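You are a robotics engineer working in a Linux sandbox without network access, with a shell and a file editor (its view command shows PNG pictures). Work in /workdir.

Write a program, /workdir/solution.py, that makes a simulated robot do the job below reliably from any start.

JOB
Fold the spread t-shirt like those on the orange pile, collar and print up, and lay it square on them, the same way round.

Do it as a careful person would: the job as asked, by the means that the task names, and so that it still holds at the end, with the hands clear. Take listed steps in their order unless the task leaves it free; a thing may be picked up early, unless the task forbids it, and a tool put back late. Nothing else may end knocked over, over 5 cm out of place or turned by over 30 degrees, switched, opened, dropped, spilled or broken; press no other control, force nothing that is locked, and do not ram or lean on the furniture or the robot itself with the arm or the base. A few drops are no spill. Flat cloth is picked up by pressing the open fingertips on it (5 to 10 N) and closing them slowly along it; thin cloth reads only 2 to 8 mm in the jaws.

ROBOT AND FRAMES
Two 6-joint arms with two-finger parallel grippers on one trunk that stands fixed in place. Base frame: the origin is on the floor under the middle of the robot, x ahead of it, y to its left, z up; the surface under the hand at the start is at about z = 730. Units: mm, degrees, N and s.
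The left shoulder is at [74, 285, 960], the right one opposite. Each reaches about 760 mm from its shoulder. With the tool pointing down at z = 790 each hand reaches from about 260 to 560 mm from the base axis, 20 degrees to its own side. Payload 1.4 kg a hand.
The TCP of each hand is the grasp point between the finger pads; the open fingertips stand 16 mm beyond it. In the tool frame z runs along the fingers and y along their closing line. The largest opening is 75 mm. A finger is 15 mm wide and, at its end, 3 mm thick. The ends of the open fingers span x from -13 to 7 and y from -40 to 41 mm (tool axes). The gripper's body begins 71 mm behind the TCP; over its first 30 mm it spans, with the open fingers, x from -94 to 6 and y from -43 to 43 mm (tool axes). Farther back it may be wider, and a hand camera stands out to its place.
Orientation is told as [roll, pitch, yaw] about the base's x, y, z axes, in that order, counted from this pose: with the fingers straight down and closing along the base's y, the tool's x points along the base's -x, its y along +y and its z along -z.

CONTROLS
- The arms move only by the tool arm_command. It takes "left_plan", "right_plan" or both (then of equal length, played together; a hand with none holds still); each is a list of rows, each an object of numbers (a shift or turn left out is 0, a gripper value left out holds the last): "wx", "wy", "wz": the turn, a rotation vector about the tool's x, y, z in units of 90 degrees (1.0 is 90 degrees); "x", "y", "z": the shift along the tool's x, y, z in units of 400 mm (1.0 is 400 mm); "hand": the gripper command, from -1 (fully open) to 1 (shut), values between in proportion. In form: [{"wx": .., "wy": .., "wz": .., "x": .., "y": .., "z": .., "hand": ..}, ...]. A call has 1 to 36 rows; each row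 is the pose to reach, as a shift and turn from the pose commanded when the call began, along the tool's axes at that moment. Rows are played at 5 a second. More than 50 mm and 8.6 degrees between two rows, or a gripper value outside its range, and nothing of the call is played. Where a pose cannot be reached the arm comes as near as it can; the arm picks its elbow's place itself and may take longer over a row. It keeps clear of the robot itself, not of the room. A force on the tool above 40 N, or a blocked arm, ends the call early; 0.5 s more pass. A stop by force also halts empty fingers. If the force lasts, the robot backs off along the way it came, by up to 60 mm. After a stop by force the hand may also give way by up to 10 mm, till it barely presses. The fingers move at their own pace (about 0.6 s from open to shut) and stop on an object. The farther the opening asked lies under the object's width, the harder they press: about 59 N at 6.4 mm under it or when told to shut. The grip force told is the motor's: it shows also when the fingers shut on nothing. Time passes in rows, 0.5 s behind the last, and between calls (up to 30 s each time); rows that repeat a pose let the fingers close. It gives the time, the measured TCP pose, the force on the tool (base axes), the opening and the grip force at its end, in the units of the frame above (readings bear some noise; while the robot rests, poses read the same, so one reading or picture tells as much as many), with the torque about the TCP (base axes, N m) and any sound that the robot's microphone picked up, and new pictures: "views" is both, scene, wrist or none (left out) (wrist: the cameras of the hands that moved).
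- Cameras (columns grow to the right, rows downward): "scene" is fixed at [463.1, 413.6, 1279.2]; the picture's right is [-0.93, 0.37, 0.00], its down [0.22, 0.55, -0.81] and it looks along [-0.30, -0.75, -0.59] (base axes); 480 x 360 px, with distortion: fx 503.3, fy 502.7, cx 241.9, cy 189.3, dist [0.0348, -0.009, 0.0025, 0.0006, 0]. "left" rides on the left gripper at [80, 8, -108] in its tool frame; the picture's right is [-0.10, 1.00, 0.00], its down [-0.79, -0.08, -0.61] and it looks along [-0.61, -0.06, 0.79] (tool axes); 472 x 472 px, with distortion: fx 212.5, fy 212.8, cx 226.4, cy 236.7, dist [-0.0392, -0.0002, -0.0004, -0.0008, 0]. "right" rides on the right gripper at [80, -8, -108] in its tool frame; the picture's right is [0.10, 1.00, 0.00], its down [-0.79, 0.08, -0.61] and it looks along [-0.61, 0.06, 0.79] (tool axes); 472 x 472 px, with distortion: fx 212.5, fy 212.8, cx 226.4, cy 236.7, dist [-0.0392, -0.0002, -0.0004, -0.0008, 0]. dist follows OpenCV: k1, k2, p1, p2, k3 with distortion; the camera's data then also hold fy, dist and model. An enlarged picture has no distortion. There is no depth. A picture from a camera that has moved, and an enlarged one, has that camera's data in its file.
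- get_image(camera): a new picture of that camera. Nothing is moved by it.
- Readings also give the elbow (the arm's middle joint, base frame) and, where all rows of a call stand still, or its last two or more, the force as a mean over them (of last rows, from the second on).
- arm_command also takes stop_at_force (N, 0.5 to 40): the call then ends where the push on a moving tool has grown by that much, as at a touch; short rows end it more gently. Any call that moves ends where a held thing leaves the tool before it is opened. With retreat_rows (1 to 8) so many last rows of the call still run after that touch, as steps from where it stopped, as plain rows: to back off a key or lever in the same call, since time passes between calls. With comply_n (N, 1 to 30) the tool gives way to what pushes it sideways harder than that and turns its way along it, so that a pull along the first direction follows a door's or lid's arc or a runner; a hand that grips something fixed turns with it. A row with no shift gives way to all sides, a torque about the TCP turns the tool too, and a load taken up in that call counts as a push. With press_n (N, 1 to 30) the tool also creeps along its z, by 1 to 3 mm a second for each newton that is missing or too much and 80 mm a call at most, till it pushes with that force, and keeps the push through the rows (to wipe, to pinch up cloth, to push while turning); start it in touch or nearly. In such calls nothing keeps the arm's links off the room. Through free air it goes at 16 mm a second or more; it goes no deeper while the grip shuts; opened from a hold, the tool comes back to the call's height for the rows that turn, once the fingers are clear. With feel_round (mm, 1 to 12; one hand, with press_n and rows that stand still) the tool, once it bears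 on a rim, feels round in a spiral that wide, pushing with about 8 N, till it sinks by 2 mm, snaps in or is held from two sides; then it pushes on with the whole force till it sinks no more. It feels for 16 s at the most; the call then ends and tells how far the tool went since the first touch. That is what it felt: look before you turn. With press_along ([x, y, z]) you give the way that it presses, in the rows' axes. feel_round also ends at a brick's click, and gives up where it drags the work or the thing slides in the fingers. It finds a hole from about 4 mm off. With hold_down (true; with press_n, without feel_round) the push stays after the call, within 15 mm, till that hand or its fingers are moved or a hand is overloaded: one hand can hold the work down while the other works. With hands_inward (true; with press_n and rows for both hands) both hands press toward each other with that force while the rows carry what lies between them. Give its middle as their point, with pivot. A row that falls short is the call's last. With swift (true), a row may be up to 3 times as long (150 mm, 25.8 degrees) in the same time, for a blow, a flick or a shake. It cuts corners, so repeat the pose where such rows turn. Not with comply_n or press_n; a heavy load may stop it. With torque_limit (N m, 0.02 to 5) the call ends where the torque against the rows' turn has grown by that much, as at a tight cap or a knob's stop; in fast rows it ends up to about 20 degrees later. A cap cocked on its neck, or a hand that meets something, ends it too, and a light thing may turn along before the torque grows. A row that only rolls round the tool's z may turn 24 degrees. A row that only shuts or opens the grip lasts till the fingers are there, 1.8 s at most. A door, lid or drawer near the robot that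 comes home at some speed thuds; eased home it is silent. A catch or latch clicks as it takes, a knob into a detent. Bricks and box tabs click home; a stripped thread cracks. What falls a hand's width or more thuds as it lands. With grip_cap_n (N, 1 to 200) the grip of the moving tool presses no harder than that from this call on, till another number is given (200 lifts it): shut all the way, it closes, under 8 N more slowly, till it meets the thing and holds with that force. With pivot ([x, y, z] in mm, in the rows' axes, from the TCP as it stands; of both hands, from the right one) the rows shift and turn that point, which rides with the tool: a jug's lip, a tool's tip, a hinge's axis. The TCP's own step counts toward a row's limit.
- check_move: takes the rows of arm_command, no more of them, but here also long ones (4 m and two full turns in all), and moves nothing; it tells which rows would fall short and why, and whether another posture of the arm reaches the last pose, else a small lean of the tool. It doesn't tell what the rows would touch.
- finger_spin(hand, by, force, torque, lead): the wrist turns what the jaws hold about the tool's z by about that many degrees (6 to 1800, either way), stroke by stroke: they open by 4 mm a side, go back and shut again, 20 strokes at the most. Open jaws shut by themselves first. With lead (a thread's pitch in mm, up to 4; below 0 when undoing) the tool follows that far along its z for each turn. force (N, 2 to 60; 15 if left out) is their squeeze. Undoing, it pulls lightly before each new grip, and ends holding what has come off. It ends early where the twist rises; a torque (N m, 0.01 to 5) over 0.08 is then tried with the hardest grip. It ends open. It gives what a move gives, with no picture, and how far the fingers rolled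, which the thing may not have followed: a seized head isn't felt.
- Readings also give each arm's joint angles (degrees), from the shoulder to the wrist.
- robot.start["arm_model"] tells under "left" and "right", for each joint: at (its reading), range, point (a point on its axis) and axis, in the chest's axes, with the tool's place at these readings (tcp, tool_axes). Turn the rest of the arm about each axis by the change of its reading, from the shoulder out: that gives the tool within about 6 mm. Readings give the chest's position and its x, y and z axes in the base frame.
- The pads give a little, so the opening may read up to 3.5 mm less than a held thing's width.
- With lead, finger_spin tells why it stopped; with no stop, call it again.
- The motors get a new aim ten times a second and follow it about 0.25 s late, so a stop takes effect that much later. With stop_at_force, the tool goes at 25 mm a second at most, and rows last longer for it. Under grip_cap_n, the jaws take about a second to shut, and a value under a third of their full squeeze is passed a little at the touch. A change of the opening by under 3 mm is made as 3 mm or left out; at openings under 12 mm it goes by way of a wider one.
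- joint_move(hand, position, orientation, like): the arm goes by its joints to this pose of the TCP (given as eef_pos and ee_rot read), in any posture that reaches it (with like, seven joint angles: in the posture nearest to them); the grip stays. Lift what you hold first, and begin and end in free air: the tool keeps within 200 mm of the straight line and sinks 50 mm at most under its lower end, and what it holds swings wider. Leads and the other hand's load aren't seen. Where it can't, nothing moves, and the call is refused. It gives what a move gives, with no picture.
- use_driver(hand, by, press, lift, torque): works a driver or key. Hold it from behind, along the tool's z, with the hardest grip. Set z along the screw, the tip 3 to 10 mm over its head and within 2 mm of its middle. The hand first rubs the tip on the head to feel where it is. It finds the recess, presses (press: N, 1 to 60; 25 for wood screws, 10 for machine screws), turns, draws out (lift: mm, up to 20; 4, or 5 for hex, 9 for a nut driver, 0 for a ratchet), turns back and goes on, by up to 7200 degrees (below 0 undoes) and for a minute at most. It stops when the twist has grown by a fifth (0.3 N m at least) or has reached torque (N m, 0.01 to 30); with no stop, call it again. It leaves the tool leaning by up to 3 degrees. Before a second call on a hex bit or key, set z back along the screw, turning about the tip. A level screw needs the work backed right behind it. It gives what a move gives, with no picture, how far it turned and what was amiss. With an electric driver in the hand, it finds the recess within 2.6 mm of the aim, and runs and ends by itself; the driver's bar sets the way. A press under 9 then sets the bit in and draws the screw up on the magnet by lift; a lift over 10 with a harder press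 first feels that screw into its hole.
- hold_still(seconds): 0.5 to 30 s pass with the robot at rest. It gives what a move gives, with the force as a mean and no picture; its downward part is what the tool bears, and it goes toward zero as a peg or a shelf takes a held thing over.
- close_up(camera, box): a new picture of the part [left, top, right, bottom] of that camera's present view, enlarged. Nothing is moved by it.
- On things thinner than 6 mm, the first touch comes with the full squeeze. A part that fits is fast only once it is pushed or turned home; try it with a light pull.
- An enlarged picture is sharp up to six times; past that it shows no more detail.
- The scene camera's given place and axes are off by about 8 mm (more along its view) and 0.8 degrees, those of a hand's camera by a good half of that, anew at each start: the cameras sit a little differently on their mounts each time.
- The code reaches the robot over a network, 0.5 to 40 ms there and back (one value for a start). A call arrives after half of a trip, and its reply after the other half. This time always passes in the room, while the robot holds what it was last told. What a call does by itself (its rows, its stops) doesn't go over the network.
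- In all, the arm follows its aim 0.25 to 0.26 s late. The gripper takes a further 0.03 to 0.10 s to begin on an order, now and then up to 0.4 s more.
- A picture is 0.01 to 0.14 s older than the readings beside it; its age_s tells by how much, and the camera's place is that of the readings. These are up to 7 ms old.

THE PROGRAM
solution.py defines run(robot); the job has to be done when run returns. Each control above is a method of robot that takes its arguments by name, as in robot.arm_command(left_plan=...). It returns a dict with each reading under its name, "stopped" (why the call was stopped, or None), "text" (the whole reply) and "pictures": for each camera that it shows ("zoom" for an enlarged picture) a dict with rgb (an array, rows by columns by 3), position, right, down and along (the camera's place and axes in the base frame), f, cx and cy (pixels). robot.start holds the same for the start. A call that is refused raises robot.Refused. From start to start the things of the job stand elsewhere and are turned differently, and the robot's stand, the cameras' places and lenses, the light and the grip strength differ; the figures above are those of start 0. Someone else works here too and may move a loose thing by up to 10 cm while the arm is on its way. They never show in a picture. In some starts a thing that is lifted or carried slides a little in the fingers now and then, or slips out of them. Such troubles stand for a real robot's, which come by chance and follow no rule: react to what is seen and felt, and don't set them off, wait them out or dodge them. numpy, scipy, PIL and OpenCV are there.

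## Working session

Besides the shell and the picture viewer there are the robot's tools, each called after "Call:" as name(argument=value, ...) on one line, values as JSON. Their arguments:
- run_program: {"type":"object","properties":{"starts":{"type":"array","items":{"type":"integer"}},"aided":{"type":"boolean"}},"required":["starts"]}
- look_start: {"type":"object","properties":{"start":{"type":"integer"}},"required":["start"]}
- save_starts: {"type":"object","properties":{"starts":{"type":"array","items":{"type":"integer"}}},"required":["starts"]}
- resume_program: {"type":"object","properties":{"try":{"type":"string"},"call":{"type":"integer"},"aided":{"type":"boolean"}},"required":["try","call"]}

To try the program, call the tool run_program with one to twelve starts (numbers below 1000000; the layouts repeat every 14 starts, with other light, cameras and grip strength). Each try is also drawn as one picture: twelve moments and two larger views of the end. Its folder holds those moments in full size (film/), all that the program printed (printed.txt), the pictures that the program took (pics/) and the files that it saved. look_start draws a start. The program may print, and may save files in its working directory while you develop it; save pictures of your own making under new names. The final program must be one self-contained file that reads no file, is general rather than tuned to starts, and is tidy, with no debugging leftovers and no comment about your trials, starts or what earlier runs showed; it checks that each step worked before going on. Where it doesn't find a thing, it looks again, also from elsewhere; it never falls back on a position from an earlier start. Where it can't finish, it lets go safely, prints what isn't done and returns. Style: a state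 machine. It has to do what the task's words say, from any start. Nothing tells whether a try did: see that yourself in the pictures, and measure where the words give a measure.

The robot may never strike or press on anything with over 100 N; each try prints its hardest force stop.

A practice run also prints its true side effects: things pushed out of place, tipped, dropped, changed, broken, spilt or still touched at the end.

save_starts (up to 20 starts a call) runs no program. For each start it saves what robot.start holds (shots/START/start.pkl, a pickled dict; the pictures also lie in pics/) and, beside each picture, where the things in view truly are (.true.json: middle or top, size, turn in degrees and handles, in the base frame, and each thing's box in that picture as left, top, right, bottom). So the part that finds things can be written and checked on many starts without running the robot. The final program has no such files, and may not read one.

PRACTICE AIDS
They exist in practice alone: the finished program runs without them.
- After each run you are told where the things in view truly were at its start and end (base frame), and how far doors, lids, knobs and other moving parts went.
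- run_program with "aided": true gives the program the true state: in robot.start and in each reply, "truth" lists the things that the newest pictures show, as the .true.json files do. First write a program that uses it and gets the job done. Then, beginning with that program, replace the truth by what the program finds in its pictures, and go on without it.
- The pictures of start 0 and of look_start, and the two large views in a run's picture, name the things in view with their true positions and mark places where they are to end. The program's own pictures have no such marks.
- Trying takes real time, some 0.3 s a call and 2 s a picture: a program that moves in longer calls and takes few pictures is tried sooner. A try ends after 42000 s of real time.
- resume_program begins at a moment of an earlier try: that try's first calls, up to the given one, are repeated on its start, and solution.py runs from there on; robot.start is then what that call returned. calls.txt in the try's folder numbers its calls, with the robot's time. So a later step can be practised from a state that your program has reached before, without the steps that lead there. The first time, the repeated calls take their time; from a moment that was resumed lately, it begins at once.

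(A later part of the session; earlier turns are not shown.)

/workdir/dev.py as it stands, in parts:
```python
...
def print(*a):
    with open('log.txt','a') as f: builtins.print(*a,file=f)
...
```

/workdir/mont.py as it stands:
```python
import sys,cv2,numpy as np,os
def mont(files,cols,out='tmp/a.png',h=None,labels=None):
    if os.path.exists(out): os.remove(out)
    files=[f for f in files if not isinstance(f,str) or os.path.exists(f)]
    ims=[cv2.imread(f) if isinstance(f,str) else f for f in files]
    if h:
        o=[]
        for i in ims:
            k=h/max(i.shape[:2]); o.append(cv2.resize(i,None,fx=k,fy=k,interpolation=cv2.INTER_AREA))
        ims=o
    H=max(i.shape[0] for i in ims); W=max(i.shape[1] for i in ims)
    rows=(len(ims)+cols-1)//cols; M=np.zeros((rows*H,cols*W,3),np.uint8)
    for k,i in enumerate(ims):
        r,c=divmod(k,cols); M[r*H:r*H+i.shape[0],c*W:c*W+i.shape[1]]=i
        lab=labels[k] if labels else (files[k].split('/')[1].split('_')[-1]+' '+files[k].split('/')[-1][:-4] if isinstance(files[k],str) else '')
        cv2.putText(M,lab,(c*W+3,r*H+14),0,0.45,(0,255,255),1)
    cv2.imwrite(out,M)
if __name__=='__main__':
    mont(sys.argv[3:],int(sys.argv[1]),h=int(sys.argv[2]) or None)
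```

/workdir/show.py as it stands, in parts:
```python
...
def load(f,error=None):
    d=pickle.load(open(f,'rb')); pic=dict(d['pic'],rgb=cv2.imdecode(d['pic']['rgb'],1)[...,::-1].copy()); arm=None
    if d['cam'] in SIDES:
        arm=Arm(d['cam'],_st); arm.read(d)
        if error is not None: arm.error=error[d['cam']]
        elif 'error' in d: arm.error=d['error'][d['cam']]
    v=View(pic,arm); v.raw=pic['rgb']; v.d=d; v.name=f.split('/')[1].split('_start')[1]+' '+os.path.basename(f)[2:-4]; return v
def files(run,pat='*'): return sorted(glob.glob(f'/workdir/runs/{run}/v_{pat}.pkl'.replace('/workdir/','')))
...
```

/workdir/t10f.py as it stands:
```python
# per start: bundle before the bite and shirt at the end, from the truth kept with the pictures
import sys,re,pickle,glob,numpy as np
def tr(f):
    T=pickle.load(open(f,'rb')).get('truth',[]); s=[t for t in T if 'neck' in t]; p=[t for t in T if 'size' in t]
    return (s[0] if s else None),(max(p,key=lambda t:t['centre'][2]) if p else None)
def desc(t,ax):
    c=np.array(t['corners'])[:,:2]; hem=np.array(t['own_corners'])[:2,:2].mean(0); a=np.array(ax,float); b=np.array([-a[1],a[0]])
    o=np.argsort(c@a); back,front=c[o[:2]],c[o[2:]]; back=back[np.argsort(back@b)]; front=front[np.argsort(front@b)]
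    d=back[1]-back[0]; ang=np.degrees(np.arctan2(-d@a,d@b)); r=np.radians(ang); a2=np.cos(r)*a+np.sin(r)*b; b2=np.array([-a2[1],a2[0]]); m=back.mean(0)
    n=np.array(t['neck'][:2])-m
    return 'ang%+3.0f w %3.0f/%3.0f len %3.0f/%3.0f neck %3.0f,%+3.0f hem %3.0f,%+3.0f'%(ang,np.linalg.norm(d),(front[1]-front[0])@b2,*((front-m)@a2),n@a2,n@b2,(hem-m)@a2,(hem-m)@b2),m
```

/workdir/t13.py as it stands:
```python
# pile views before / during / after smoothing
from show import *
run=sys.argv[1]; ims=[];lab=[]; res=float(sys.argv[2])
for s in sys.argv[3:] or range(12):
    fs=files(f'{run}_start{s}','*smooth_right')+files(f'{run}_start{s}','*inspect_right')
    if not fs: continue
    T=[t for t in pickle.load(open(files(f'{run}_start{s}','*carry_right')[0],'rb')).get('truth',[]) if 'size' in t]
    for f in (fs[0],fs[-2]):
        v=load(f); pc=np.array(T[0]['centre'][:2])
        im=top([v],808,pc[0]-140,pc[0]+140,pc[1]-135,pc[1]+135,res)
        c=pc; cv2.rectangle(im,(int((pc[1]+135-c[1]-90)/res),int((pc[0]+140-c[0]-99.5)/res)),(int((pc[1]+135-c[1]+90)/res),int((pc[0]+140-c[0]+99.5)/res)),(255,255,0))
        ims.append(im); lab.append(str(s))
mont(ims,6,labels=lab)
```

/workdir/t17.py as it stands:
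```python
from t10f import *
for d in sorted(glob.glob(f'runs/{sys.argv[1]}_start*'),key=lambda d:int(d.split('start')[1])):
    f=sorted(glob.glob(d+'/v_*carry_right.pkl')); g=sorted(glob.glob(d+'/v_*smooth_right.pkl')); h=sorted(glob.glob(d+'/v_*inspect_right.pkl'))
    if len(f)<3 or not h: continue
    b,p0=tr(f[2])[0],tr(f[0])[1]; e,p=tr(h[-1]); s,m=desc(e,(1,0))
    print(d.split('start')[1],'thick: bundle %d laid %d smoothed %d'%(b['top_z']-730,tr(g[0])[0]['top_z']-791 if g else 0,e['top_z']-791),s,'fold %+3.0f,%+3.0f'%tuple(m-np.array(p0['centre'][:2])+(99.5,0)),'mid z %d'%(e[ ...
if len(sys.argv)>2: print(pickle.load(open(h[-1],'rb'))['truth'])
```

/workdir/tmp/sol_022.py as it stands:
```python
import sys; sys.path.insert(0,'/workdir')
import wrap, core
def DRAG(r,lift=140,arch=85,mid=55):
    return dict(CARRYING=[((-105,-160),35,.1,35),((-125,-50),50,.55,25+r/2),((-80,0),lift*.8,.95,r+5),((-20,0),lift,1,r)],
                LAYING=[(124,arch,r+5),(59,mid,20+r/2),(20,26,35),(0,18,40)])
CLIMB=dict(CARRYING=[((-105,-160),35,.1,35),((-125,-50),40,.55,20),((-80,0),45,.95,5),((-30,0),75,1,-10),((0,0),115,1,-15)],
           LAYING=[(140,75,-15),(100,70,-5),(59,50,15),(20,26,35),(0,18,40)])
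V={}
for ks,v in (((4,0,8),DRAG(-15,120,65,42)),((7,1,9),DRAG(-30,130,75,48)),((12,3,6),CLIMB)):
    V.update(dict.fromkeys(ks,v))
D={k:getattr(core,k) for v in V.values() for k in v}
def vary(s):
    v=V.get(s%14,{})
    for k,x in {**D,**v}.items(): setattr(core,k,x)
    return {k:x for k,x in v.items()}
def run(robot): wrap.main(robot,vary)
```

Call:
run_program(starts=[30,46,49,53,54,56,57,59,61,62,64,65], aided=true)

```text
start 30: the program ran to its end; ended at 256 s after 231 calls; force stops 0; side effects: none; picture: runs/022_start30/film.png
truly, at the start (base frame, mm): orange t-shirt middle [397.0, 90.0, 732.0], its own corners (two of the hem, then the upper outer ends) [[622.0, -29.0, 732.0], [578.0, 269.0, 732.0], [264.0, 303.0, 733.0], [331.0, -152.0, 733.0]], the middle of its top edge [219.0, 64.0, 732.0], 100% lying open; folded orange t-shirt middle [312.0, -321.0, 781.0], turned -90.0 degrees; folded orange t-shirt middle [319.0, -323.0, 760.0], turned -89.0 degrees; folded orange t-shirt middle [313.0, -318.0, 740.0], turned -91.0 degrees
truly, at the end (base frame, mm): orange t-shirt middle [310.0, -323.0, 802.0], its own corners (two of the hem, then the upper outer ends) [[398.0, -314.0, 800.0], [401.0, -376.0, 799.0], [319.0, -291.0, 806.0], [322.0, -228.0, 759.0]], the middle of its top edge [397.0, -345.0, 798.0], 30% lying open; folded orange t-shirt middle [312.0, -321.0, 781.0], turned -90.0 degrees; folded orange t-shirt middle [319.0, -323.0, 760.0], turned -89.0 degrees; folded orange t-shirt middle [313.0, -318.0, 740.0], turned -91.0 degrees
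halve: the fingers did not catch the cloth
end None t=256 real=3674

start 46: the program ran to its end; ended at 197 s after 176 calls; force stops 0; side effects: none; picture: runs/022_start46/film.png
truly, at the start (base frame, mm): orange t-shirt middle [416.0, -57.0, 732.0], its own corners (two of the hem, then the upper outer ends) [[636.0, -185.0, 732.0], [604.0, 115.0, 733.0], [291.0, 162.0, 733.0], [340.0, -296.0, 733.0]], the middle of its top edge [237.0, -76.0, 732.0], 100% lying open; folded orange t-shirt middle [312.0, -471.0, 781.0], turned -90.0 degrees; folded orange t-shirt middle [318.0, -473.0, 760.0], turned -89.0 degrees; folded orange t-shirt middle [312.0, -468.0, 740.0], turned -91.0 degrees
truly, at the end (base frame, mm): orange t-shirt middle [302.0, -465.0, 803.0], its own corners (two of the hem, then the upper outer ends) [[388.0, -460.0, 800.0], [386.0, -486.0, 800.0], [323.0, -424.0, 807.0], [266.0, -384.0, 784.0]], the middle of its top edge [394.0, -456.0, 804.0], 28% lying open; folded orange t-shirt middle [312.0, -471.0, 781.0], turned -90.0 degrees
end None t=197 real=3198

start 49: the program ran to its end; ended at 198 s after 180 calls; force stops 0; side effects: none; picture: runs/022_start49/film.png
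truly, at the start (base frame, mm): orange t-shirt middle [429.0, 78.0, 732.0], its own corners (two of the hem, then the upper outer ends) [[627.0, -81.0, 732.0], [641.0, 219.0, 732.0], [338.0, 312.0, 733.0], [318.0, -148.0, 733.0]], the middle of its top edge [249.0, 86.0, 732.0], 100% lying open; folded orange t-shirt middle [312.0, -371.0, 781.0], turned -90.0 degrees; folded orange t-shirt middle [318.0, -373.0, 760.0], turned -89.0 degrees; folded orange t-shirt middle [312.0, -368.0, 740.0], turned -91.0 degrees
truly, at the end (base frame, mm): orange t-shirt middle [297.0, -364.0, 802.0], its own corners (two of the hem, then the upper outer ends) [[393.0, -330.0, 802.0], [393.0, -389.0, 797.0], [319.0, -315.0, 800.0], [233.0, -287.0, 788.0]], the middle of its top edge [380.0, -352.0, 811.0], 28% lying open; folded orange t-shirt middle [311.0, -371.0, 781.0], turned -90.0 degrees; folded orange t-shirt middle [318.0, -373.0, 760.0], turned -89.0 degrees; folded orange t-shirt middle [312.0, -368.0, 740.0], turned -91.0 degrees
end None t=198 real=3255

start 53: the program ran to its end; ended at 220 s after 184 calls; force stops 0; side effects: none; picture: runs/022_start53/film.png
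truly, at the start (base frame, mm): orange t-shirt middle [479.0, 92.0, 732.0], its own corners (two of the hem, then the upper outer ends) [[618.0, -120.0, 732.0], [723.0, 162.0, 732.0], [465.0, 344.0, 733.0], [303.0, -88.0, 733.0]], the middle of its top edge [310.0, 156.0, 732.0], 100% lying open; folded orange t-shirt middle [362.0, -371.0, 781.0], turned -90.0 degrees; folded orange t-shirt middle [368.0, -373.0, 760.0], turned -89.0 degrees; folded orange t-shirt middle [362.0, -368.0, 740.0], turned -91.0 degrees
truly, at the end (base frame, mm): orange t-shirt middle [346.0, -369.0, 803.0], its own corners (two of the hem, then the upper outer ends) [[447.0, -328.0, 801.0], [446.0, -389.0, 797.0], [364.0, -338.0, 797.0], [306.0, -307.0, 800.0]], the middle of its top edge [422.0, -358.0, 808.0], 29% lying open; folded orange t-shirt middle [362.0, -371.0, 781.0], turned -90.0 degrees; folded orange t-shirt middle [368.0, -373.0, 760.0], turned -89.0 degrees; folded orange t-shirt middle [362.0, -368.0, 740.0], turned -91.0 degrees
end None t=220 real=3480

start 54: the program ran to its end; ended at 195 s after 175 calls; force stops 0; side effects: none; picture: runs/022_start54/film.png
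truly, at the start (base frame, mm): orange t-shirt middle [428.0, 1.0, 732.0], its own corners (two of the hem, then the upper outer ends) [[590.0, -195.0, 732.0], [664.0, 97.0, 732.0], [387.0, 249.0, 733.0], [274.0, -197.0, 733.0]], the middle of its top edge [254.0, 45.0, 732.0], 100% lying open; folded orange t-shirt middle [312.0, -421.0, 781.0], turned -90.0 degrees; folded orange t-shirt middle [318.0, -423.0, 760.0], turned -89.0 degrees; folded orange t-shirt middle [312.0, -418.0, 740.0], turned -91.0 degrees
truly, at the end (base frame, mm): orange t-shirt middle [298.0, -420.0, 802.0], its own corners (two of the hem, then the upper outer ends) [[402.0, -398.0, 802.0], [406.0, -451.0, 799.0], [303.0, -379.0, 803.0], [288.0, -345.0, 800.0]], the middle of its top edge [382.0, -428.0, 796.0], 30% lying open; folded orange t-shirt middle [311.0, -421.0, 781.0], turned -90.0 degrees
end None t=195 real=3302

start 56: the program ran to its end; ended at 208 s after 180 calls; force stops 0; side effects: none; picture: runs/022_start56/film.png
truly, at the start (base frame, mm): orange t-shirt middle [420.0, -46.0, 732.0], its own corners (two of the hem, then the upper outer ends) [[610.0, -215.0, 732.0], [639.0, 84.0, 733.0], [342.0, 193.0, 733.0], [297.0, -265.0, 733.0]], the middle of its top edge [241.0, -28.0, 732.0], 100% lying open; folded orange t-shirt middle [312.0, -521.0, 781.0], turned -90.0 degrees; folded orange t-shirt middle [318.0, -523.0, 760.0], turned -89.0 degrees; folded orange t-shirt middle [312.0, -518.0, 740.0], turned -91.0 degrees
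truly, at the end (base frame, mm): orange t-shirt middle [470.0, 6.0, 745.0], its own corners (two of the hem, then the upper outer ends) [[431.0, 114.0, 747.0], [501.0, 121.0, 742.0], [468.0, 23.0, 761.0], [421.0, 23.0, 739.0]], the middle of its top edge [464.0, 62.0, 751.0], 30% lying open; folded orange t-shirt middle [312.0, -521.0, 781.0], turned -90.0 degrees; folded orange t-shirt middle [318.0, -523.0, 760.0], turned -89.0 degrees; folded orange t-shirt middle [312.0, -518.0, 740.0], turned -91.0 degrees
halve: the cloth slipped from the fingers
carry: the shirt lies out of reach
carry: the shirt lies out of reach
carry: the shirt lies out of reach
carry: the shirt lies out of reach
Not done: the shirt is not on the pile
end None t=208 real=2568

start 57: the program ran to its end; ended at 203 s after 181 calls; force stops 0; side effects: none; picture: runs/022_start57/film.png
truly, at the start (base frame, mm): orange t-shirt middle [494.0, 42.0, 732.0], its own corners (two of the hem, then the upper outer ends) [[702.0, -105.0, 732.0], [697.0, 196.0, 732.0], [389.0, 270.0, 733.0], [397.0, -190.0, 733.0]], the middle of its top edge [314.0, 39.0, 732.0], 100% lying open; folded orange t-shirt middle [412.0, -371.0, 781.0], turned -90.0 degrees; folded orange t-shirt middle [419.0, -373.0, 760.0], turned -89.0 degrees; folded orange t-shirt middle [413.0, -368.0, 740.0], turned -91.0 degrees
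truly, at the end (base frame, mm): orange t-shirt middle [402.0, -363.0, 802.0], its own corners (two of the hem, then the upper outer ends) [[499.0, -331.0, 803.0], [500.0, -394.0, 807.0], [427.0, -326.0, 801.0], [384.0, -273.0, 774.0]], the middle of its top edge [477.0, -382.0, 797.0], 29% lying open; folded orange t-shirt middle [412.0, -371.0, 781.0], turned -90.0 degrees; folded orange t-shirt middle [419.0, -373.0, 760.0], turned -89.0 degrees; folded orange t-shirt middle [413.0, -368.0, 740.0], turned -91.0 degrees
end None t=203 real=3264

start 59: the program ran to its end; ended at 212 s after 180 calls; force stops 0; side effects: none; picture: runs/022_start59/film.png
truly, at the start (base frame, mm): orange t-shirt middle [526.0, 87.0, 732.0], its own corners (two of the hem, then the upper outer ends) [[709.0, -90.0, 732.0], [750.0, 209.0, 732.0], [458.0, 329.0, 733.0], [395.0, -127.0, 733.0]], the middle of its top edge [348.0, 112.0, 732.0], 100% lying open; folded orange t-shirt middle [412.0, -321.0, 781.0], turned -90.0 degrees; folded orange t-shirt middle [418.0, -323.0, 760.0], turned -89.0 degrees; folded orange t-shirt middle [412.0, -318.0, 740.0], turned -91.0 degrees
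truly, at the end (base frame, mm): orange t-shirt middle [405.0, -307.0, 802.0], its own corners (two of the hem, then the upper outer ends) [[509.0, -284.0, 794.0], [505.0, -330.0, 793.0], [411.0, -264.0, 816.0], [379.0, -246.0, 803.0]], the middle of its top edge [485.0, -302.0, 798.0], 29% lying open; folded orange t-shirt middle [394.0, -323.0, 781.0], turned -88.0 degrees; folded orange t-shirt middle [418.0, -323.0, 760.0], turned -89.0 degrees; folded orange t-shirt middle [412.0, -318.0, 740.0], turned -91.0 degrees
end None t=212 real=3537

start 61: the program ran to its end; ended at 219 s after 204 calls; force stops 0; side effects: none; picture: runs/022_start61/film.png
truly, at the start (base frame, mm): orange t-shirt middle [509.0, 101.0, 732.0], its own corners (two of the hem, then the upper outer ends) [[728.0, -29.0, 732.0], [699.0, 271.0, 732.0], [386.0, 321.0, 733.0], [431.0, -138.0, 733.0]], the middle of its top edge [330.0, 84.0, 732.0], 100% lying open; folded orange t-shirt middle [412.0, -371.0, 781.0], turned -90.0 degrees; folded orange t-shirt middle [418.0, -373.0, 760.0], turned -89.0 degrees; folded orange t-shirt middle [412.0, -368.0, 740.0], turned -91.0 degrees
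truly, at the end (base frame, mm): orange t-shirt middle [403.0, -366.0, 802.0], its own corners (two of the hem, then the upper outer ends) [[515.0, -334.0, 801.0], [510.0, -398.0, 798.0], [410.0, -345.0, 798.0], [368.0, -309.0, 800.0]], the middle of its top edge [479.0, -362.0, 797.0], 30% lying open; folded orange t-shirt middle [412.0, -371.0, 781.0], turned -90.0 degrees; folded orange t-shirt middle [418.0, -373.0, 760.0], turned -89.0 degrees; folded orange t-shirt middle [412.0, -368.0, 740.0], turned -91.0 degrees
end None t=219 real=3454

start 62: the program ran to its end; ended at 216 s after 186 calls; force stops 0; side effects: none; picture: runs/022_start62/film.png
truly, at the start (base frame, mm): orange t-shirt middle [501.0, 123.0, 732.0], its own corners (two of the hem, then the upper outer ends) [[678.0, -60.0, 732.0], [729.0, 237.0, 732.0], [440.0, 366.0, 733.0], [363.0, -87.0, 733.0]], the middle of its top edge [324.0, 153.0, 732.0], 100% lying open; folded orange t-shirt middle [412.0, -321.0, 781.0], turned -90.0 degrees; folded orange t-shirt middle [418.0, -323.0, 760.0], turned -89.0 degrees; folded orange t-shirt middle [412.0, -318.0, 740.0], turned -91.0 degrees
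truly, at the end (base frame, mm): orange t-shirt middle [405.0, -311.0, 802.0], its own corners (two of the hem, then the upper outer ends) [[515.0, -287.0, 802.0], [518.0, -337.0, 797.0], [410.0, -300.0, 796.0], [356.0, -252.0, 800.0]], the middle of its top edge [480.0, -306.0, 797.0], 31% lying open; folded orange t-shirt middle [412.0, -322.0, 781.0], turned -90.0 degrees; folded orange t-shirt middle [418.0, -323.0, 760.0], turned -89.0 degrees; folded orange t-shirt middle [412.0, -318.0, 740.0], turned -91.0 degrees
end None t=216 real=3480

start 64: the program ran to its end; ended at 219 s after 188 calls; force stops 0; side effects: none; picture: runs/022_start64/film.png
truly, at the start (base frame, mm): orange t-shirt middle [467.0, -4.0, 732.0], its own corners (two of the hem, then the upper outer ends) [[635.0, -195.0, 732.0], [700.0, 99.0, 732.0], [418.0, 242.0, 733.0], [319.0, -207.0, 733.0]], the middle of its top edge [291.0, 35.0, 732.0], 100% lying open; folded orange t-shirt middle [362.0, -421.0, 781.0], turned -90.0 degrees; folded orange t-shirt middle [368.0, -423.0, 760.0], turned -89.0 degrees; folded orange t-shirt middle [362.0, -418.0, 740.0], turned -91.0 degrees
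truly, at the end (base frame, mm): orange t-shirt middle [348.0, -415.0, 802.0], its own corners (two of the hem, then the upper outer ends) [[444.0, -380.0, 800.0], [441.0, -442.0, 797.0], [376.0, -388.0, 799.0], [325.0, -324.0, 796.0]], the middle of its top edge [437.0, -411.0, 798.0], 28% lying open; folded orange t-shirt middle [343.0, -421.0, 781.0], turned -88.0 degrees; folded orange t-shirt middle [368.0, -423.0, 760.0], turned -89.0 degrees; folded orange t-shirt middle [362.0, -418.0, 740.0], turned -91.0 degrees
end None t=219 real=3450

start 65: the program ran to its end; ended at 202 s after 178 calls; force stops 0; side effects: none; picture: runs/022_start65/film.png
truly, at the start (base frame, mm): orange t-shirt middle [432.0, -45.0, 732.0], its own corners (two of the hem, then the upper outer ends) [[616.0, -221.0, 732.0], [655.0, 78.0, 733.0], [362.0, 197.0, 733.0], [302.0, -260.0, 733.0]], the middle of its top edge [254.0, -21.0, 732.0], 100% lying open; folded orange t-shirt middle [312.0, -471.0, 781.0], turned -90.0 degrees; folded orange t-shirt middle [318.0, -473.0, 760.0], turned -89.0 degrees; folded orange t-shirt middle [312.0, -468.0, 740.0], turned -91.0 degrees
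truly, at the end (base frame, mm): orange t-shirt middle [304.0, -463.0, 803.0], its own corners (two of the hem, then the upper outer ends) [[406.0, -430.0, 802.0], [415.0, -491.0, 799.0], [327.0, -460.0, 795.0], [261.0, -399.0, 802.0]], the middle of its top edge [375.0, -464.0, 810.0], 29% lying open; folded orange t-shirt middle [311.0, -471.0, 781.0], turned -90.0 degrees
end None t=202 real=3339
```

```bash
cd /workdir; python3 t16.py 022 | cut -c1-11,95-170; python3 t10.py 022; python3 t17.py 022; python3 t13.py 022 1.25 30 53 61 46 64 49 57 65 54 59 62
```

```text
_start30 l 11.2 side -6.8 tilt 22 F [-3.  2.  9.] [ 2. -6.  6.] op 0.0 0.0 FAIL
_start30 l  1.9 side -6.4 tilt 25 F [-3.  5. 10.] [ 0. -6. 10.] op 0.0 0.0 FAIL
_start30 l  6.8 side -9.1 tilt 30 F [-2.  1.  9.] [ 1. -4. 10.] op 0.0 0.0 FAIL
_start30 l  7.4 side -6.4 tilt 24 F [-2.  3.  9.] [ 0. -4.  7.] op 2.0 2.0 
_start30 r 11.3 side -0.9 tilt  9 F [-4. -2.  7.] [ 5.  0. 10.] op 2.7 2.7 
_start46 l 11.6 side -6.3 tilt 24 F [-4.  5.  9.] [ 0. -5. 10.] op 2.6 2.6 
_start46 r 11.0 side -1.8 tilt 17 F [-4. -2.  8.] [ 4. -1. 11.] op 2.9 2.9 
_start49 l  6.4 side -4.4 tilt 22 F [-4.  7.  6.] [-1. -3.  6.] op 1.9 1.9 
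_start49 r 10.5 side -1.7 tilt 15 F [2. 0. 8.] [ 4.  1. 10.] op 3.1 3.1 
_start53 l  4.8 side -3.1 tilt 18 F [ 1.  1. 10.] [ 1. -4. 11.] op 1.9 1.9 
_start53 r 12.3 side -1.5 tilt 14 F [2. 0. 8.] [ 5. -0. 10.] op 3.7 3.7 
_start54 l 10.0 side -4.9 tilt 20 F [-0.  0.  9.] [ 1. -5. 10.] op 2.4 2.4 
_start54 r 15.2 side -2.1 tilt 16 F [ 2. -0. 10.] [ 4. -0. 12.] op 2.4 2.4 
_start56 l 10.2 side -9.5 tilt 30 F [-2.  2. 10.] [ 0. -5.  9.] op 2.2 2.2 
_start56 r 11.2 side -3.7 tilt 22 F [-4. -2. 11.] [ 2. -1. 11.] op 2.7 2.7 
_start57 l  8.7 side -7.3 tilt 22 F [-0.  1.  9.] [ 0. -6.  9.] op 2.3 2.3 
_start57 r 12.0 side -1.8 tilt 15 F [-1. -1.  6.] [ 3. -0.  9.] op 3.2 3.2 
_start59 l 11.7 side -8.1 tilt 24 F [-4.  4.  9.] [-0. -3. 10.] op 1.9 1.9 
_start59 r 12.0 side -2.5 tilt 17 F [-3. -1.  7.] [ 2. -1.  7.] op 3.3 3.3 
_start61 l  9.9 side -9.6 tilt 21 F [-2.  3.  7.] [ 1. -5.  8.] op 0.0 0.0 FAIL
_start61 l -13.5 side -2.9 tilt 24 F [-5.  7. 10.] [-2. -6. 10.] op 0.0 0.0 FAIL
_start61 l  6.9 side -10.0 tilt 25 F [-4.  4. 10.] [ 1. -5.  8.] op 1.6 1.6 
_start61 r 12.7 side -1.6 tilt 16 F [ 4.  2. 10.] [ 2. -0. 10.] op 3.2 3.2 
_start62 l  4.1 side -2.1 tilt 18 F [-1.  2.  9.] [ 1. -5. 10.] op 1.9 1.9 
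_start62 r 11.6 side -1.8 tilt 13 F [-4. -3.  8.] [ 5.  0. 10.] op 2.2 2.2 
_start64 l 13.0 side -13.5 tilt 28 F [-3.  2.  9.] [ 1. -5.  8.] op 2.2 2.2 
_start64 r 11.3 side -2.6 tilt 19 F [-3. -2.  9.] [4. 0. 8.] op 2.9 2.9 
_start65 l  7.6 side -3.3 tilt 18 F [-2.  3.  9.] [ 0. -5. 10.] op 2.0 2.0 
_start65 r  9.6 side -0.7 tilt 11 F [-3. -1.  8.] [ 6. -1. 10.] op 2.8 2.8 
30 B ang +0 w 175/191 len 157/155 neck 169, +0 hem 160,-12 bite  18, +2 | E ang -5 w 177/164 len 167/175 neck 167, -8 hem 167,-10 fold +24, +2 top 834 pile+0
46 B ang +8 w 167/174 len 158/168 neck 179,+10 hem 157, -9 bite  20, +2 | E ang +1 w 169/153 len 165/179 neck 169, +9 hem 161, -5 fold +14, -2 top 838 pile+0
49 B ang -0 w 169/171 len 165/169 neck 180,+11 hem 163, +4 bite  18, +2 | E ang +9 w 166/166 len 171/181 neck 165, +0 hem 172, -7 fold +10, -8 top 836 pile-1
53 B ang -2 w 167/170 len 171/182 neck 172, +1 hem 169, -0 bite  18, +1 | E ang +1 w 169/168 len 182/184 neck 155, +9 hem 174,+10 fold  +9, -2 top 835 pile+0
54 B ang +4 w 169/168 len 166/176 neck 157, -4 hem 170, -8 bite  18, +5 | E ang +0 w 164/161 len 185/187 neck 163, -1 hem 185, +4 fold  +8,-10 top 836 pile+0
56 B ang +1 w 168/172 len 198/194 neck 134,+10 hem 189, +7
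57 B ang +4 w 173/169 len 163/168 neck 178, -6 hem 164, -3 bite  18, +6 | E ang +4 w 164/168 len 173/180 neck 154,-22 hem 172, -3 fold +16, -2 top 837 pile+0
59 B ang +3 w 170/162 len 172/175 neck 163, +9 hem 166, +3 bite  19, +6 | E ang +4 w 173/154 len 177/184 neck 155, +4 hem 174, -3 fold +20, +4 top 836 pile-18
61 B ang +4 w 171/173 len 171/184 neck 169, +1 hem 174, +1 bite  16, +2 | E ang -0 w 164/165 len 188/198 neck 157, -0 hem 189, +2 fold +11, +4 top 832 pile+0
62 B ang +2 w 171/161 len 173/184 neck 168, -4 hem 176,-12 bite  20, +3 | E ang +6 w 173/154 len 185/194 neck 155, -7 hem 186,-11 fold +18, +2 top 835 pile+0
64 B ang +8 w 170/173 len 163/173 neck 180, -3 hem 167, -6 bite  18, +2 | E ang +6 w 163/170 len 169/182 neck 170,-12 hem 173,-10 fold  +6, +2 top 833 pile-19
65 B ang +0 w 173/169 len 173/180 neck 173, -0 hem 171, -2 bite  18, +3 | E ang +1 w 164/165 len 189/185 neck 155, +1 hem 182, +7 fold +16, -3 top 840 pile-1
30 thick: bundle 47 laid 43 smoothed 36 ang -5 w 180/164 len 171/177 neck 166,-10 hem 169,-10 fold +20, +2 mid z 11 pile [0. 0. 0.]
46 thick: bundle 37 laid 47 smoothed 35 ang +2 w 170/180 len 167/155 neck 170,+11 hem 163, -6 fold +12, -2 mid z 12 pile [0. 0. 0.]
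49 thick: bundle 46 laid 45 smoothed 41 ang +9 w 167/167 len 172/185 neck 163, +1 hem 174, -8 fold  +7, -8 mid z 11 pile [  6.  -2. -21.]
53 thick: bundle 43 laid 44 smoothed 35 ang +2 w 169/168 len 182/189 neck 154, +9 hem 178, +8 fold  +6, -2 mid z 12 pile [0. 0. 0.]
54 thick: bundle 47 laid 45 smoothed 36 ang +1 w 164/162 len 187/192 neck 166, -1 hem 188, +2 fold  +4,-10 mid z 11 pile 
57 thick: bundle 42 laid 46 smoothed 39 ang +4 w 168/166 len 174/181 neck 150,-21 hem 174, -3 fold +14, -1 mid z 11 pile [0. 0. 0.]
59 thick: bundle 40 laid 45 smoothed 33 ang +5 w 174/154 len 181/188 neck 157, +2 hem 179, -5 fold +16, +4 mid z 11 pile [-18.  -2.   0.]
61 thick: bundle 42 laid 41 smoothed 33 ang +0 w 164/166 len 188/199 neck 157, +5 hem 190, +1 fold +10, +4 mid z 11 pile [0. 0. 0.]
62 thick: bundle 46 laid 44 smoothed 34 ang +6 w 174/155 len 186/198 neck 153, -3 hem 189,-13 fold +15, +2 mid z 11 pile [ 0. -1.  0.]
64 thick: bundle 39 laid 42 smoothed 36 ang +6 w 162/168 len 171/184 neck 170, -9 hem 175,-10 fold  +4, +2 mid z 11 pile [-19.   0.   0.]
65 thick: bundle 46 laid 49 smoothed 43 ang +2 w 167/162 len 187/187 neck 148, +5 hem 183, +8 fold +15, -2 mid z 12 pile 
```

View /workdir/tmp/a.png

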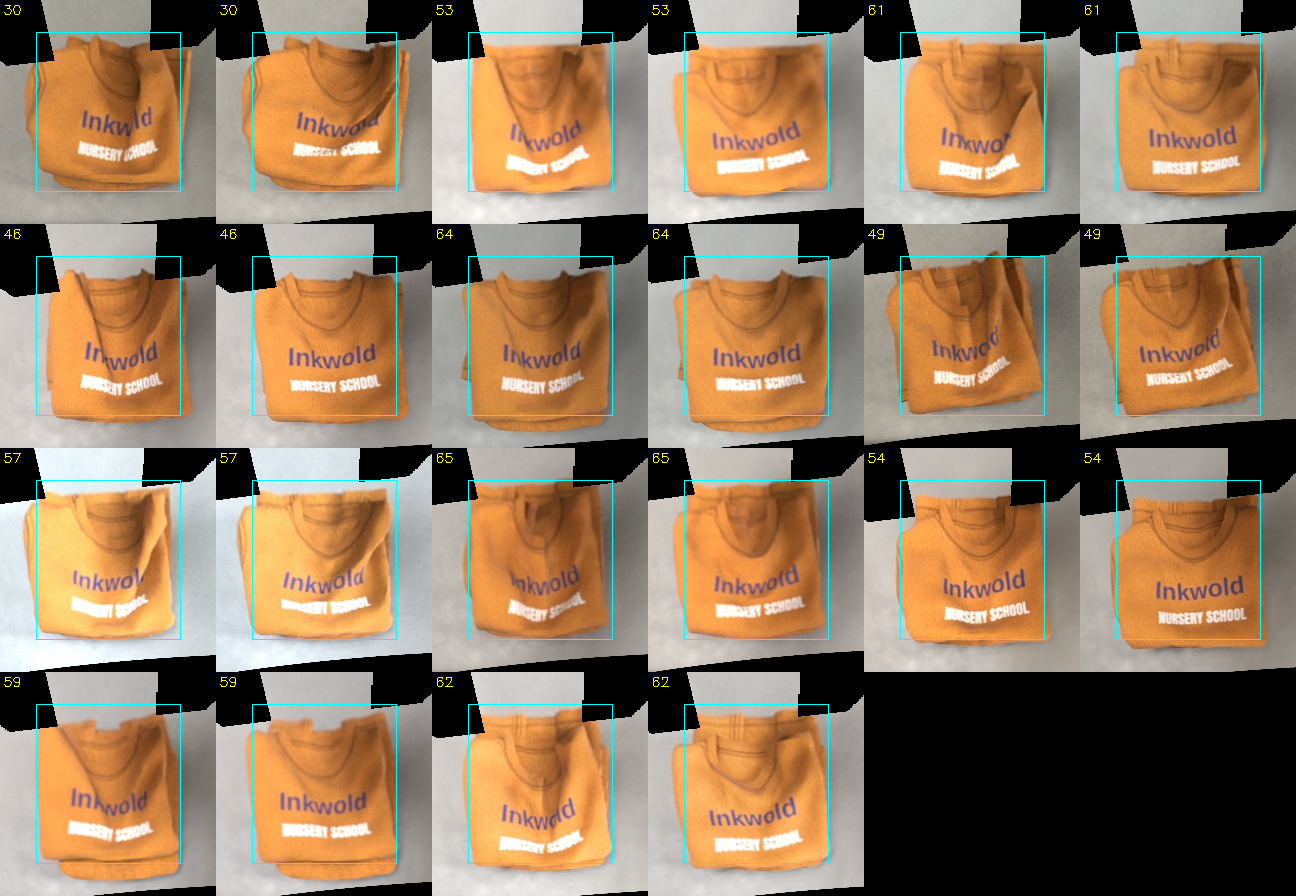

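```bash
cd /workdir; cat > t18.py <<'E'
from t10f import *
np.set_printoptions(precision=0,suppress=True,linewidth=200)
for d in sorted(glob.glob(f'runs/{sys.argv[1]}_start*'),key=lambda d:int(d.split('start')[1])):
    out=d.split('start')[1]
    for st,k in (('side',0),('halve',0),('carry',2),('smooth',0),('inspect',-1)):
        f=sorted(glob.glob(d+f'/v_*{st}_right.pkl'))
        if len(f)<=max(k,0): continue
        t=tr(f[k])[0]
        if not t: continue
        c=np.array(t['corners']).mean(0); o=np.array(t['own_corners'])
        if st in('side','halve'): n=np.array(t['neck']); out+=' | %s '%st+' '.join('(u%3.0f v%+4.0f)'%(p[1]-n[1]+15,n[0]-p[0]) for p in o[2:])
        elif st=='carry': out+=' | bundle '+' '.join('(%+3.0f v%+4.0f z%2.0f)'%(p[1]-c[1],c[0]-p[0],p[2]-730) for p in o[2:])
        else: out+=' | %s '%st+' '.join('(%+3.0f v%+4.0f z%+3.0f)'%(p[0]-c[0],p[1]-c[1],p[2]-791) for p in o[2:])
    print(out)
E
python3 t18.py 022; cat stage.py; python3 stage.py 022 halve 1.4
```

```text
30 | side (u 96 v +68) (u 88 v+226) | halve (u 97 v +67) (u100 v -22) | bundle ( +2 v +37 z19) ( -4 v+116 z 3) | smooth ( -1 v +41 z+17) ( +3 v+107 z-28) | inspect ( +0 v +42 z+15) ( +3 v+104 z-32)
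46 | side (u 92 v +56) (u 95 v+222) | halve (u 90 v +57) (u108 v -53) | bundle (+12 v +45 z23) (-55 v +83 z 1) | smooth (+11 v +48 z+17) (-44 v +91 z -5) | inspect (+18 v +44 z+16) (-38 v +84 z -7)
49 | side (u 89 v +48) (u 98 v+225) | halve (u 89 v +50) (u 99 v -44) | bundle (+17 v +52 z21) (-62 v +88 z 7) | smooth ( +9 v +54 z+10) (-76 v +82 z -2) | inspect (+11 v +55 z +9) (-75 v +83 z -3)
53 | side (u 87 v +49) (u105 v+220) | halve (u 88 v +47) (u 99 v -34) | bundle ( +8 v +36 z 7) (-51 v +72 z 9) | smooth ( +1 v +35 z +6) (-56 v +64 z +8) | inspect ( +3 v +35 z +6) (-55 v +66 z +9)
54 | side (u 89 v +62) (u 89 v+226) | halve (u 89 v +61) (u 79 v -25) | bundle ( -5 v +52 z15) (-32 v +81 z 9) | smooth (-10 v +49 z+13) (-24 v +84 z +9) | inspect ( -8 v +50 z+12) (-23 v +84 z +9)
56 | side (u 92 v +59) (u 92 v+224) | halve (u 88 v +62) (u102 v -31) | bundle ( -4 v  +4 z31) ( -4 v +52 z 9)
57 | side (u 95 v +64) (u 88 v+228) | halve (u 95 v +63) (u 94 v -16) | bundle (+10 v +44 z10) (-33 v+108 z 1) | smooth (+12 v +43 z+10) (-32 v +95 z-14) | inspect (+12 v +43 z+10) (-31 v +96 z-17)
59 | side (u 90 v +60) (u 81 v+231) | halve (u 90 v +60) (u104 v -41) | bundle ( +5 v +52 z28) (-45 v +62 z15) | smooth (-10 v +45 z+28) (-43 v +66 z+12) | inspect (-10 v +49 z+25) (-42 v +67 z+12)
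61 | side (u 87 v +48) (u 99 v+225) | halve (u 87 v +47) (u 95 v -33) | bundle ( -3 v +21 z 9) (-58 v +61 z 8) | smooth (-10 v +21 z +6) (-52 v +63 z +9) | inspect ( -9 v +26 z +7) (-51 v +62 z +9)
62 | side (u 87 v +49) (u 98 v+225) | halve (u 86 v +48) (u 92 v -40) | bundle ( -4 v +14 z 6) (-62 v +68 z 9) | smooth (-15 v +16 z +5) (-69 v +62 z +9) | inspect (-14 v +15 z +5) (-68 v +63 z +9)
64 | side (u 87 v +49) (u 99 v+219) | halve (u 82 v +53) (u104 v -26) | bundle (+14 v +30 z 8) (-42 v +93 z 7) | smooth (+19 v +28 z +8) (-32 v +93 z +5) | inspect (+20 v +28 z +8) (-31 v +92 z +5)
65 | side (u 90 v +56) (u102 v+222) | halve (u 92 v +52) (u 99 v -37) | bundle (+12 v  +4 z 4) (-51 v +76 z15) | smooth ( +8 v  +6 z +4) (-58 v +72 z+14) | inspect ( +6 v  +9 z +4) (-60 v +70 z+11)
# stage.py RUN STATE [res] [starts]: overhead picture from the overview taken in STATE
from show import *
import re
run,state=sys.argv[1:3]; res=float(sys.argv[3]) if len(sys.argv)>3 else 1.3
ims=[];lab=[]
for d in sorted(glob.glob(f'runs/{run}_start*'),key=lambda d:int(d.split('start')[1])):
    if len(sys.argv)>4 and d.split('start')[1] not in sys.argv[4:]: continue
    fs=files(d[5:],'*_'+state+'_*')
    if not fs: continue
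    if state=='inspect':
        v=load([f for f in fs if 'right' in f][0]); T=[t for t in v.d.get('truth',[]) if 'size' in t]
        pc=np.array(T[0]['centre'][:2]) if T else v.ground(np.array([[0,-.45,1]]),800)[0]
        im=top([v],805,pc[0]-160,pc[0]+150,pc[1]-150,pc[1]+150,res)
        c=pc+[-8,-4]; cv2.rectangle(im,(int((pc[1]+150-c[1]-84)/res),int((pc[0]+150-c[0]-94)/res)),(int((pc[1]+150-c[1]+84)/res),int((pc[0]+150-c[0]+94)/res)),(255,255,0))
    elif state=='carry':
        im=top([load(fs[2])],742,350,620,-100,190,res)
    else:
        k=[i for i in range(len(fs)-2) if 'left' in fs[i] and 'right' in fs[i+1] and 'scene' in fs[i+2]]
        k=k[-1] if state=='shift' else k[0]
        vs=[load(f) for f in fs[k:k+2]]
        box={'shift':(180,740,-230,400),'side':(220,640,-200,320),'halve':(340,600,-180,290),'carry':(340,620,-110,190),'drape':(330,640,-200,320)}[state]
        im=top(vs,738,*box,res)
    ims.append(im); lab.append(d.split('start')[1])
mont(ims,max(1,min(len(ims),1300//ims[0].shape[1])),labels=lab)
```

View /workdir/tmp/a.png

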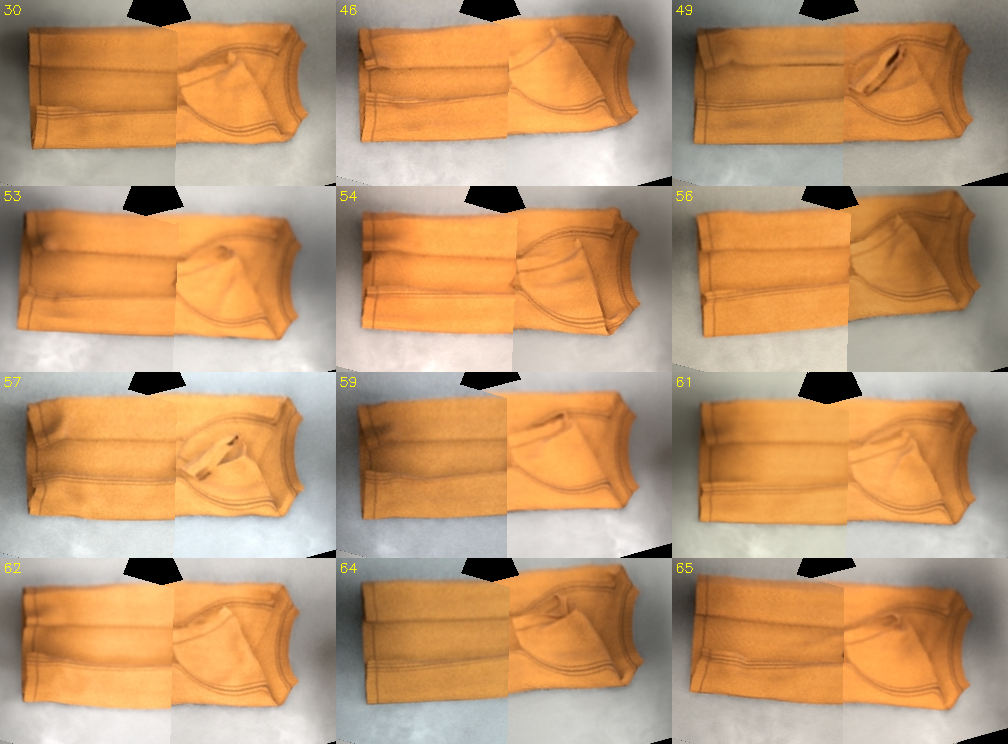

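```bash
cd /workdir; for r in 011 012 015; do echo RUN $r; python3 t18.py $r | sed 's/| side.*| halve/| halve/; s/| smooth.*//; s/| inspect.*//'; for d in runs/${r}_start*; do echo $d $(grep -m1 variant $d/log.txt | cut -c1-220); done; done
```

```text
RUN 011
0 | halve (u 89 v +50) (u 86 v  -1) | bundle (+33 v +18 z11) ( -3 v +17 z 5) 
1 | halve (u 84 v +48) (u 90 v  -3) | bundle (+17 v +27 z 5) (-15 v +52 z15) 
2 | halve (u 92 v +51) (u 85 v  +7) | bundle (+41 v  +2 z 6) ( +7 v +51 z14)
3 | halve (u 89 v +47) (u113 v -45) | bundle (+18 v -10 z 5) (-21 v +11 z 5) 
4 | halve (u 91 v +49) (u 90 v -22) | bundle (+18 v +26 z 6) (-48 v  -2 z15) 
5 | halve (u 86 v +44) (u 94 v -39) | bundle (+22 v +33 z11) ( -8 v -13 z 5) 
6 | halve (u 83 v +49) (u106 v -23) | bundle (+20 v +26 z 5) (-46 v +60 z13) 
7 | halve (u 85 v +40) (u 92 v -20) | bundle (+12 v +29 z 7) (-27 v +21 z 8) 
8 | side (u 84 v +56) (u 89 v+226) | bundle (-17 v +42 z17) (-29 v  -5 z10) 
9 | side (u 95 v +47) (u106 v+221) | bundle (-14 v +38 z20) (-37 v  +2 z 5) 
10 | halve (u 86 v +51) (u 94 v +10) | bundle (+46 v +31 z11) ( +1 v +95 z 8) 
11 | side (u 87 v +47) (u104 v+221) | bundle ( -4 v +41 z14) (-38 v -17 z 5) 
runs/011_start0 variant {'DRAW': (150.0, 280.0)}
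runs/011_start1 variant {'DRAW': (150.0, 280.0), 'PULL': 0, 'LIFT': 150}
runs/011_start10 variant {'DRAW': (220.0, 220.0), 'LIFT': 160}
runs/011_start11 variant {'HALVING': 'halve1', 'PULL': 0, 'LIFT': 200}
runs/011_start2 variant {'DRAW': (220.0, 220.0)}
runs/011_start3 variant {'DRAW': (220.0, 220.0), 'PULL': 0, 'BITE_SLIDE': 25}
runs/011_start4 variant {'DRAW': (110.0, 308.0)}
runs/011_start5 variant {'DRAW': (110.0, 308.0), 'PULL': 0, 'LIFT': 150}
runs/011_start6 variant {'DRAW': (150.0, 280.0), 'BITE_SLIDE': 25, 'LIFT': 200}
runs/011_start7 variant {'DRAW': (150.0, 280.0), 'PULL': 0, 'BITE_ROLL': 30}
runs/011_start8 variant {'HALVING': 'halve1'}
runs/011_start9 variant {'HALVING': 'halve1', 'LIFT': 160}
RUN 012
0 | halve (u 90 v +59) (u 97 v -35) | bundle (+16 v +40 z23) (-50 v +24 z14) 
1 | halve (u 81 v +51) (u 90 v -47) | bundle ( +2 v +36 z12) (-32 v -10 z 5) 
2 | halve (u 93 v +68) (u106 v -47) | bundle (+29 v +50 z16) (+27 v -44 z 9) 
3 | halve (u 87 v +58) (u105 v -42) | bundle (+16 v +20 z10) (-26 v -46 z 5) 
4 | halve (u 91 v +58) (u 99 v -51) | bundle ( +4 v +42 z14) (+21 v -37 z 9) 
5 | halve (u 85 v +48) (u 86 v -51) | bundle ( +0 v +24 z17) ( -8 v +12 z 7) 
6 | halve (u 88 v +46) (u103 v -59) | bundle (+36 v +44 z14) (+16 v -40 z 9)
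7 | halve (u 93 v +63) (u 97 v -18) | bundle (+18 v +59 z14) ( +6 v  -2 z13)
8 | halve (u 88 v +67) (u102 v -26) | bundle (+35 v +56 z17) ( +9 v -18 z 7) 
9 | halve (u 85 v +56) (u100 v -27) | bundle (+15 v +46 z24) (-32 v +22 z 8) 
10 | halve (u 85 v +52) (u102 v -33) | bundle (+32 v +33 z12) (-18 v -13 z11) 
11 | halve (u 87 v +46) (u 72 v -33) | bundle (+29 v +39 z10) (-26 v +20 z 9) 
runs/012_start0 variant {}
runs/012_start1 variant {'DRAW': (80.0, 335.0), 'ARC': [(250, 85), (185, 85), (120, 72), (60, 48)], 'LIFT': 130}
runs/012_start10 variant {'DRAW': (80.0, 335.0), 'ARC': [(250, 85), (185, 85), (120, 72), (60, 48)], 'ROUTE': 'high', 'LIFT': 150, 'STRETCH': 4}
runs/012_start11 variant {'DRAW': (110.0, 308.0), 'ARC': [(230, 125), (170, 125), (115, 100), (60, 60)], 'LIFT': 150, 'STRETCH': 4}
runs/012_start2 variant {'LIFT': 150, 'STRETCH': 4}
runs/012_start3 variant {'ROUTE': 'high', 'LIFT': 150, 'SWEEP': (40, -5)}
runs/012_start4 variant {'DRAW': (80.0, 335.0), 'ARC': [(250, 85), (185, 85), (120, 72), (60, 48)], 'STRETCH': 4, 'SWEEP': (40, -5)}
runs/012_start5 variant {'DRAW': (110.0, 308.0), 'ARC': [(230, 125), (170, 125), (115, 100), (60, 60)], 'LIFT': 130, 'SWEEP': (30, 4)}
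runs/012_start6 variant {'LIFT': 130, 'STRETCH': 4, 'SWEEP': (50, 0)}
runs/012_start7 variant {'DRAW': (110.0, 308.0), 'ARC': [(230, 125), (170, 125), (115, 100), (60, 60)], 'ROUTE': 'high', 'LIFT': 140}
runs/012_start8 variant {'DRAW': (80.0, 335.0), 'ARC': [(250, 85), (185, 85), (120, 72), (60, 48)], 'LIFT': 150, 'CORNER': 9}
runs/012_start9 variant {'LIFT': 120, 'SWEEP': (40, -5), 'CORNER': 0}
RUN 015
0 | halve (u 93 v +57) (u110 v -44) | bundle (+10 v +39 z23) (-44 v +63 z 9) 
1 | halve (u 88 v +52) (u 91 v -45) | bundle (+21 v +36 z18) (+11 v -30 z11) 
2 | halve (u 92 v +63) (u103 v -49) | bundle (+12 v +57 z13) ( -2 v +12 z 5) 
3 | halve (u107 v +95) (u 93 v +19) | bundle (-27 v +34 z23) (+38 v +16 z 5) 
4 | halve (u 86 v +51) (u112 v -43) | bundle (+28 v +54 z13) (+32 v -22 z 7) 
5 | halve (u 88 v +47) (u101 v -44) | bundle (+28 v +42 z10) (-31 v +32 z16) 
6 | halve (u 86 v +48) (u106 v -53) | bundle (+26 v +42 z15) (-37 v +16 z 7) 
7 | halve (u 87 v +47) (u 98 v -38) | bundle (+22 v +42 z16) (-14 v +37 z 9) 
8
9 | halve (u 91 v +48) (u 97 v -34) | bundle (+41 v -24 z12) (-12 v +42 z 9) 
10 | halve (u 91 v +48) (u 76 v -35) | bundle (+26 v +40 z13) (-70 v +36 z 5) 
11 | halve (u 90 v +59) (u 92 v -32) | bundle ( -1 v +55 z15) (-23 v +13 z 8) 
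runs/015_start0 variant {}
runs/015_start1 variant {'DRAW': (288, 125), 'ARC_UP': [(190, 132), (140, 122)], 'ARC_DOWN': [(100, 98), (68, 60)], 'ARCH': [(45, 85), (110, 55)]}
runs/015_start10 variant {'DRAW': (288, 125), 'ARC_UP': [(190, 132), (140, 122)], 'ARC_DOWN': [(100, 98), (68, 60)], 'LANDED': (38, 20), 'CORNER': 10}
runs/015_start11 variant {'ARCH': [(45, 85), (110, 55)], 'BITE_SLIDE': 40}
runs/015_start2 variant {'ARCH': [(50, 102), (110, 72)]}
runs/015_start3 variant {'ARC_UP': [(185, 160), (140, 150)], 'ARC_DOWN': [(95, 122), (60, 75)], 'LANDED': (38, 20), 'ARCH': [(45, 85), (110, 55)]}
runs/015_start4 variant {'DRAW': (288, 125), 'ARC_UP': [(190, 132), (140, 122)], 'ARC_DOWN': [(100, 98), (68, 60)], 'LANDED': (56, 20), 'ARCH': [(50, 102), (110, 72)]}
runs/015_start5 variant {'LANDED': (38, 20), 'ARCH': [(45, 85), (110, 55)]}
runs/015_start6 variant {'ARC_UP': [(185, 160), (140, 150)], 'ARC_DOWN': [(95, 122), (60, 75)], 'BITE_CLEARANCE': 6, 'ARCH': [(50, 102), (110, 72)]}
runs/015_start7 variant {'DRAW': (288, 125), 'ARC_UP': [(190, 132), (140, 122)], 'ARC_DOWN': [(100, 98), (68, 60)], 'BITE_CLEARANCE': 2}
runs/015_start8 variant {'ARCH': [(50, 102), (110, 72)], 'CORNER': 10}
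runs/015_start9 variant {'ARC_UP': [(185, 160), (140, 150)], 'ARC_DOWN': [(95, 122), (60, 75)], 'CORNER': 10, 'ARCH': [(45, 85), (110, 55)]}
```

```bash
cd /workdir; python3 - <<'E'
from show import *
ims=[];lab=[]
for s in (30,57,53,62):
    fs=files(f'022_start{s}','*halve_left')
    for f in fs[-2:]:
        v=load(f); ims.append(v.raw[...,::-1][:330]); lab.append(v.name); t=[t for t in v.d['truth'] if 'neck' in t][0]; print(v.name,t['own_corners'][2:],t['neck'])
    v=load(files(f'022_start{s}','*halve_scene')[-1]); ims.append(v.raw[...,::-1][:330]); lab.append(v.name)
mont(ims,3,labels=lab)
E
```

```text
30 064_halve_left [[431.0, -17.0, 775.0], [355.0, -14.0, 747.0]] [463.0, -79.0, 868.0]
30 065_halve_left [[442.0, 6.0, 749.0], [364.0, -1.0, 733.0]] [478.0, 54.0, 766.0]
57 049_halve_left [[440.0, -22.0, 780.0], [378.0, -31.0, 739.0]] [476.0, -67.0, 869.0]
57 050_halve_left [[446.0, 15.0, 740.0], [380.0, -28.0, 731.0]] [481.0, 38.0, 767.0]
53 052_halve_left [[448.0, -21.0, 784.0], [416.0, -42.0, 742.0]] [465.0, -62.0, 864.0]
53 053_halve_left [[449.0, 27.0, 736.0], [412.0, -31.0, 739.0]] [474.0, 58.0, 765.0]
62 052_halve_left [[485.0, 1.0, 768.0], [442.0, -46.0, 739.0]] [491.0, -51.0, 865.0]
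62 053_halve_left [[491.0, 24.0, 736.0], [439.0, -36.0, 739.0]] [495.0, 63.0, 761.0]
```

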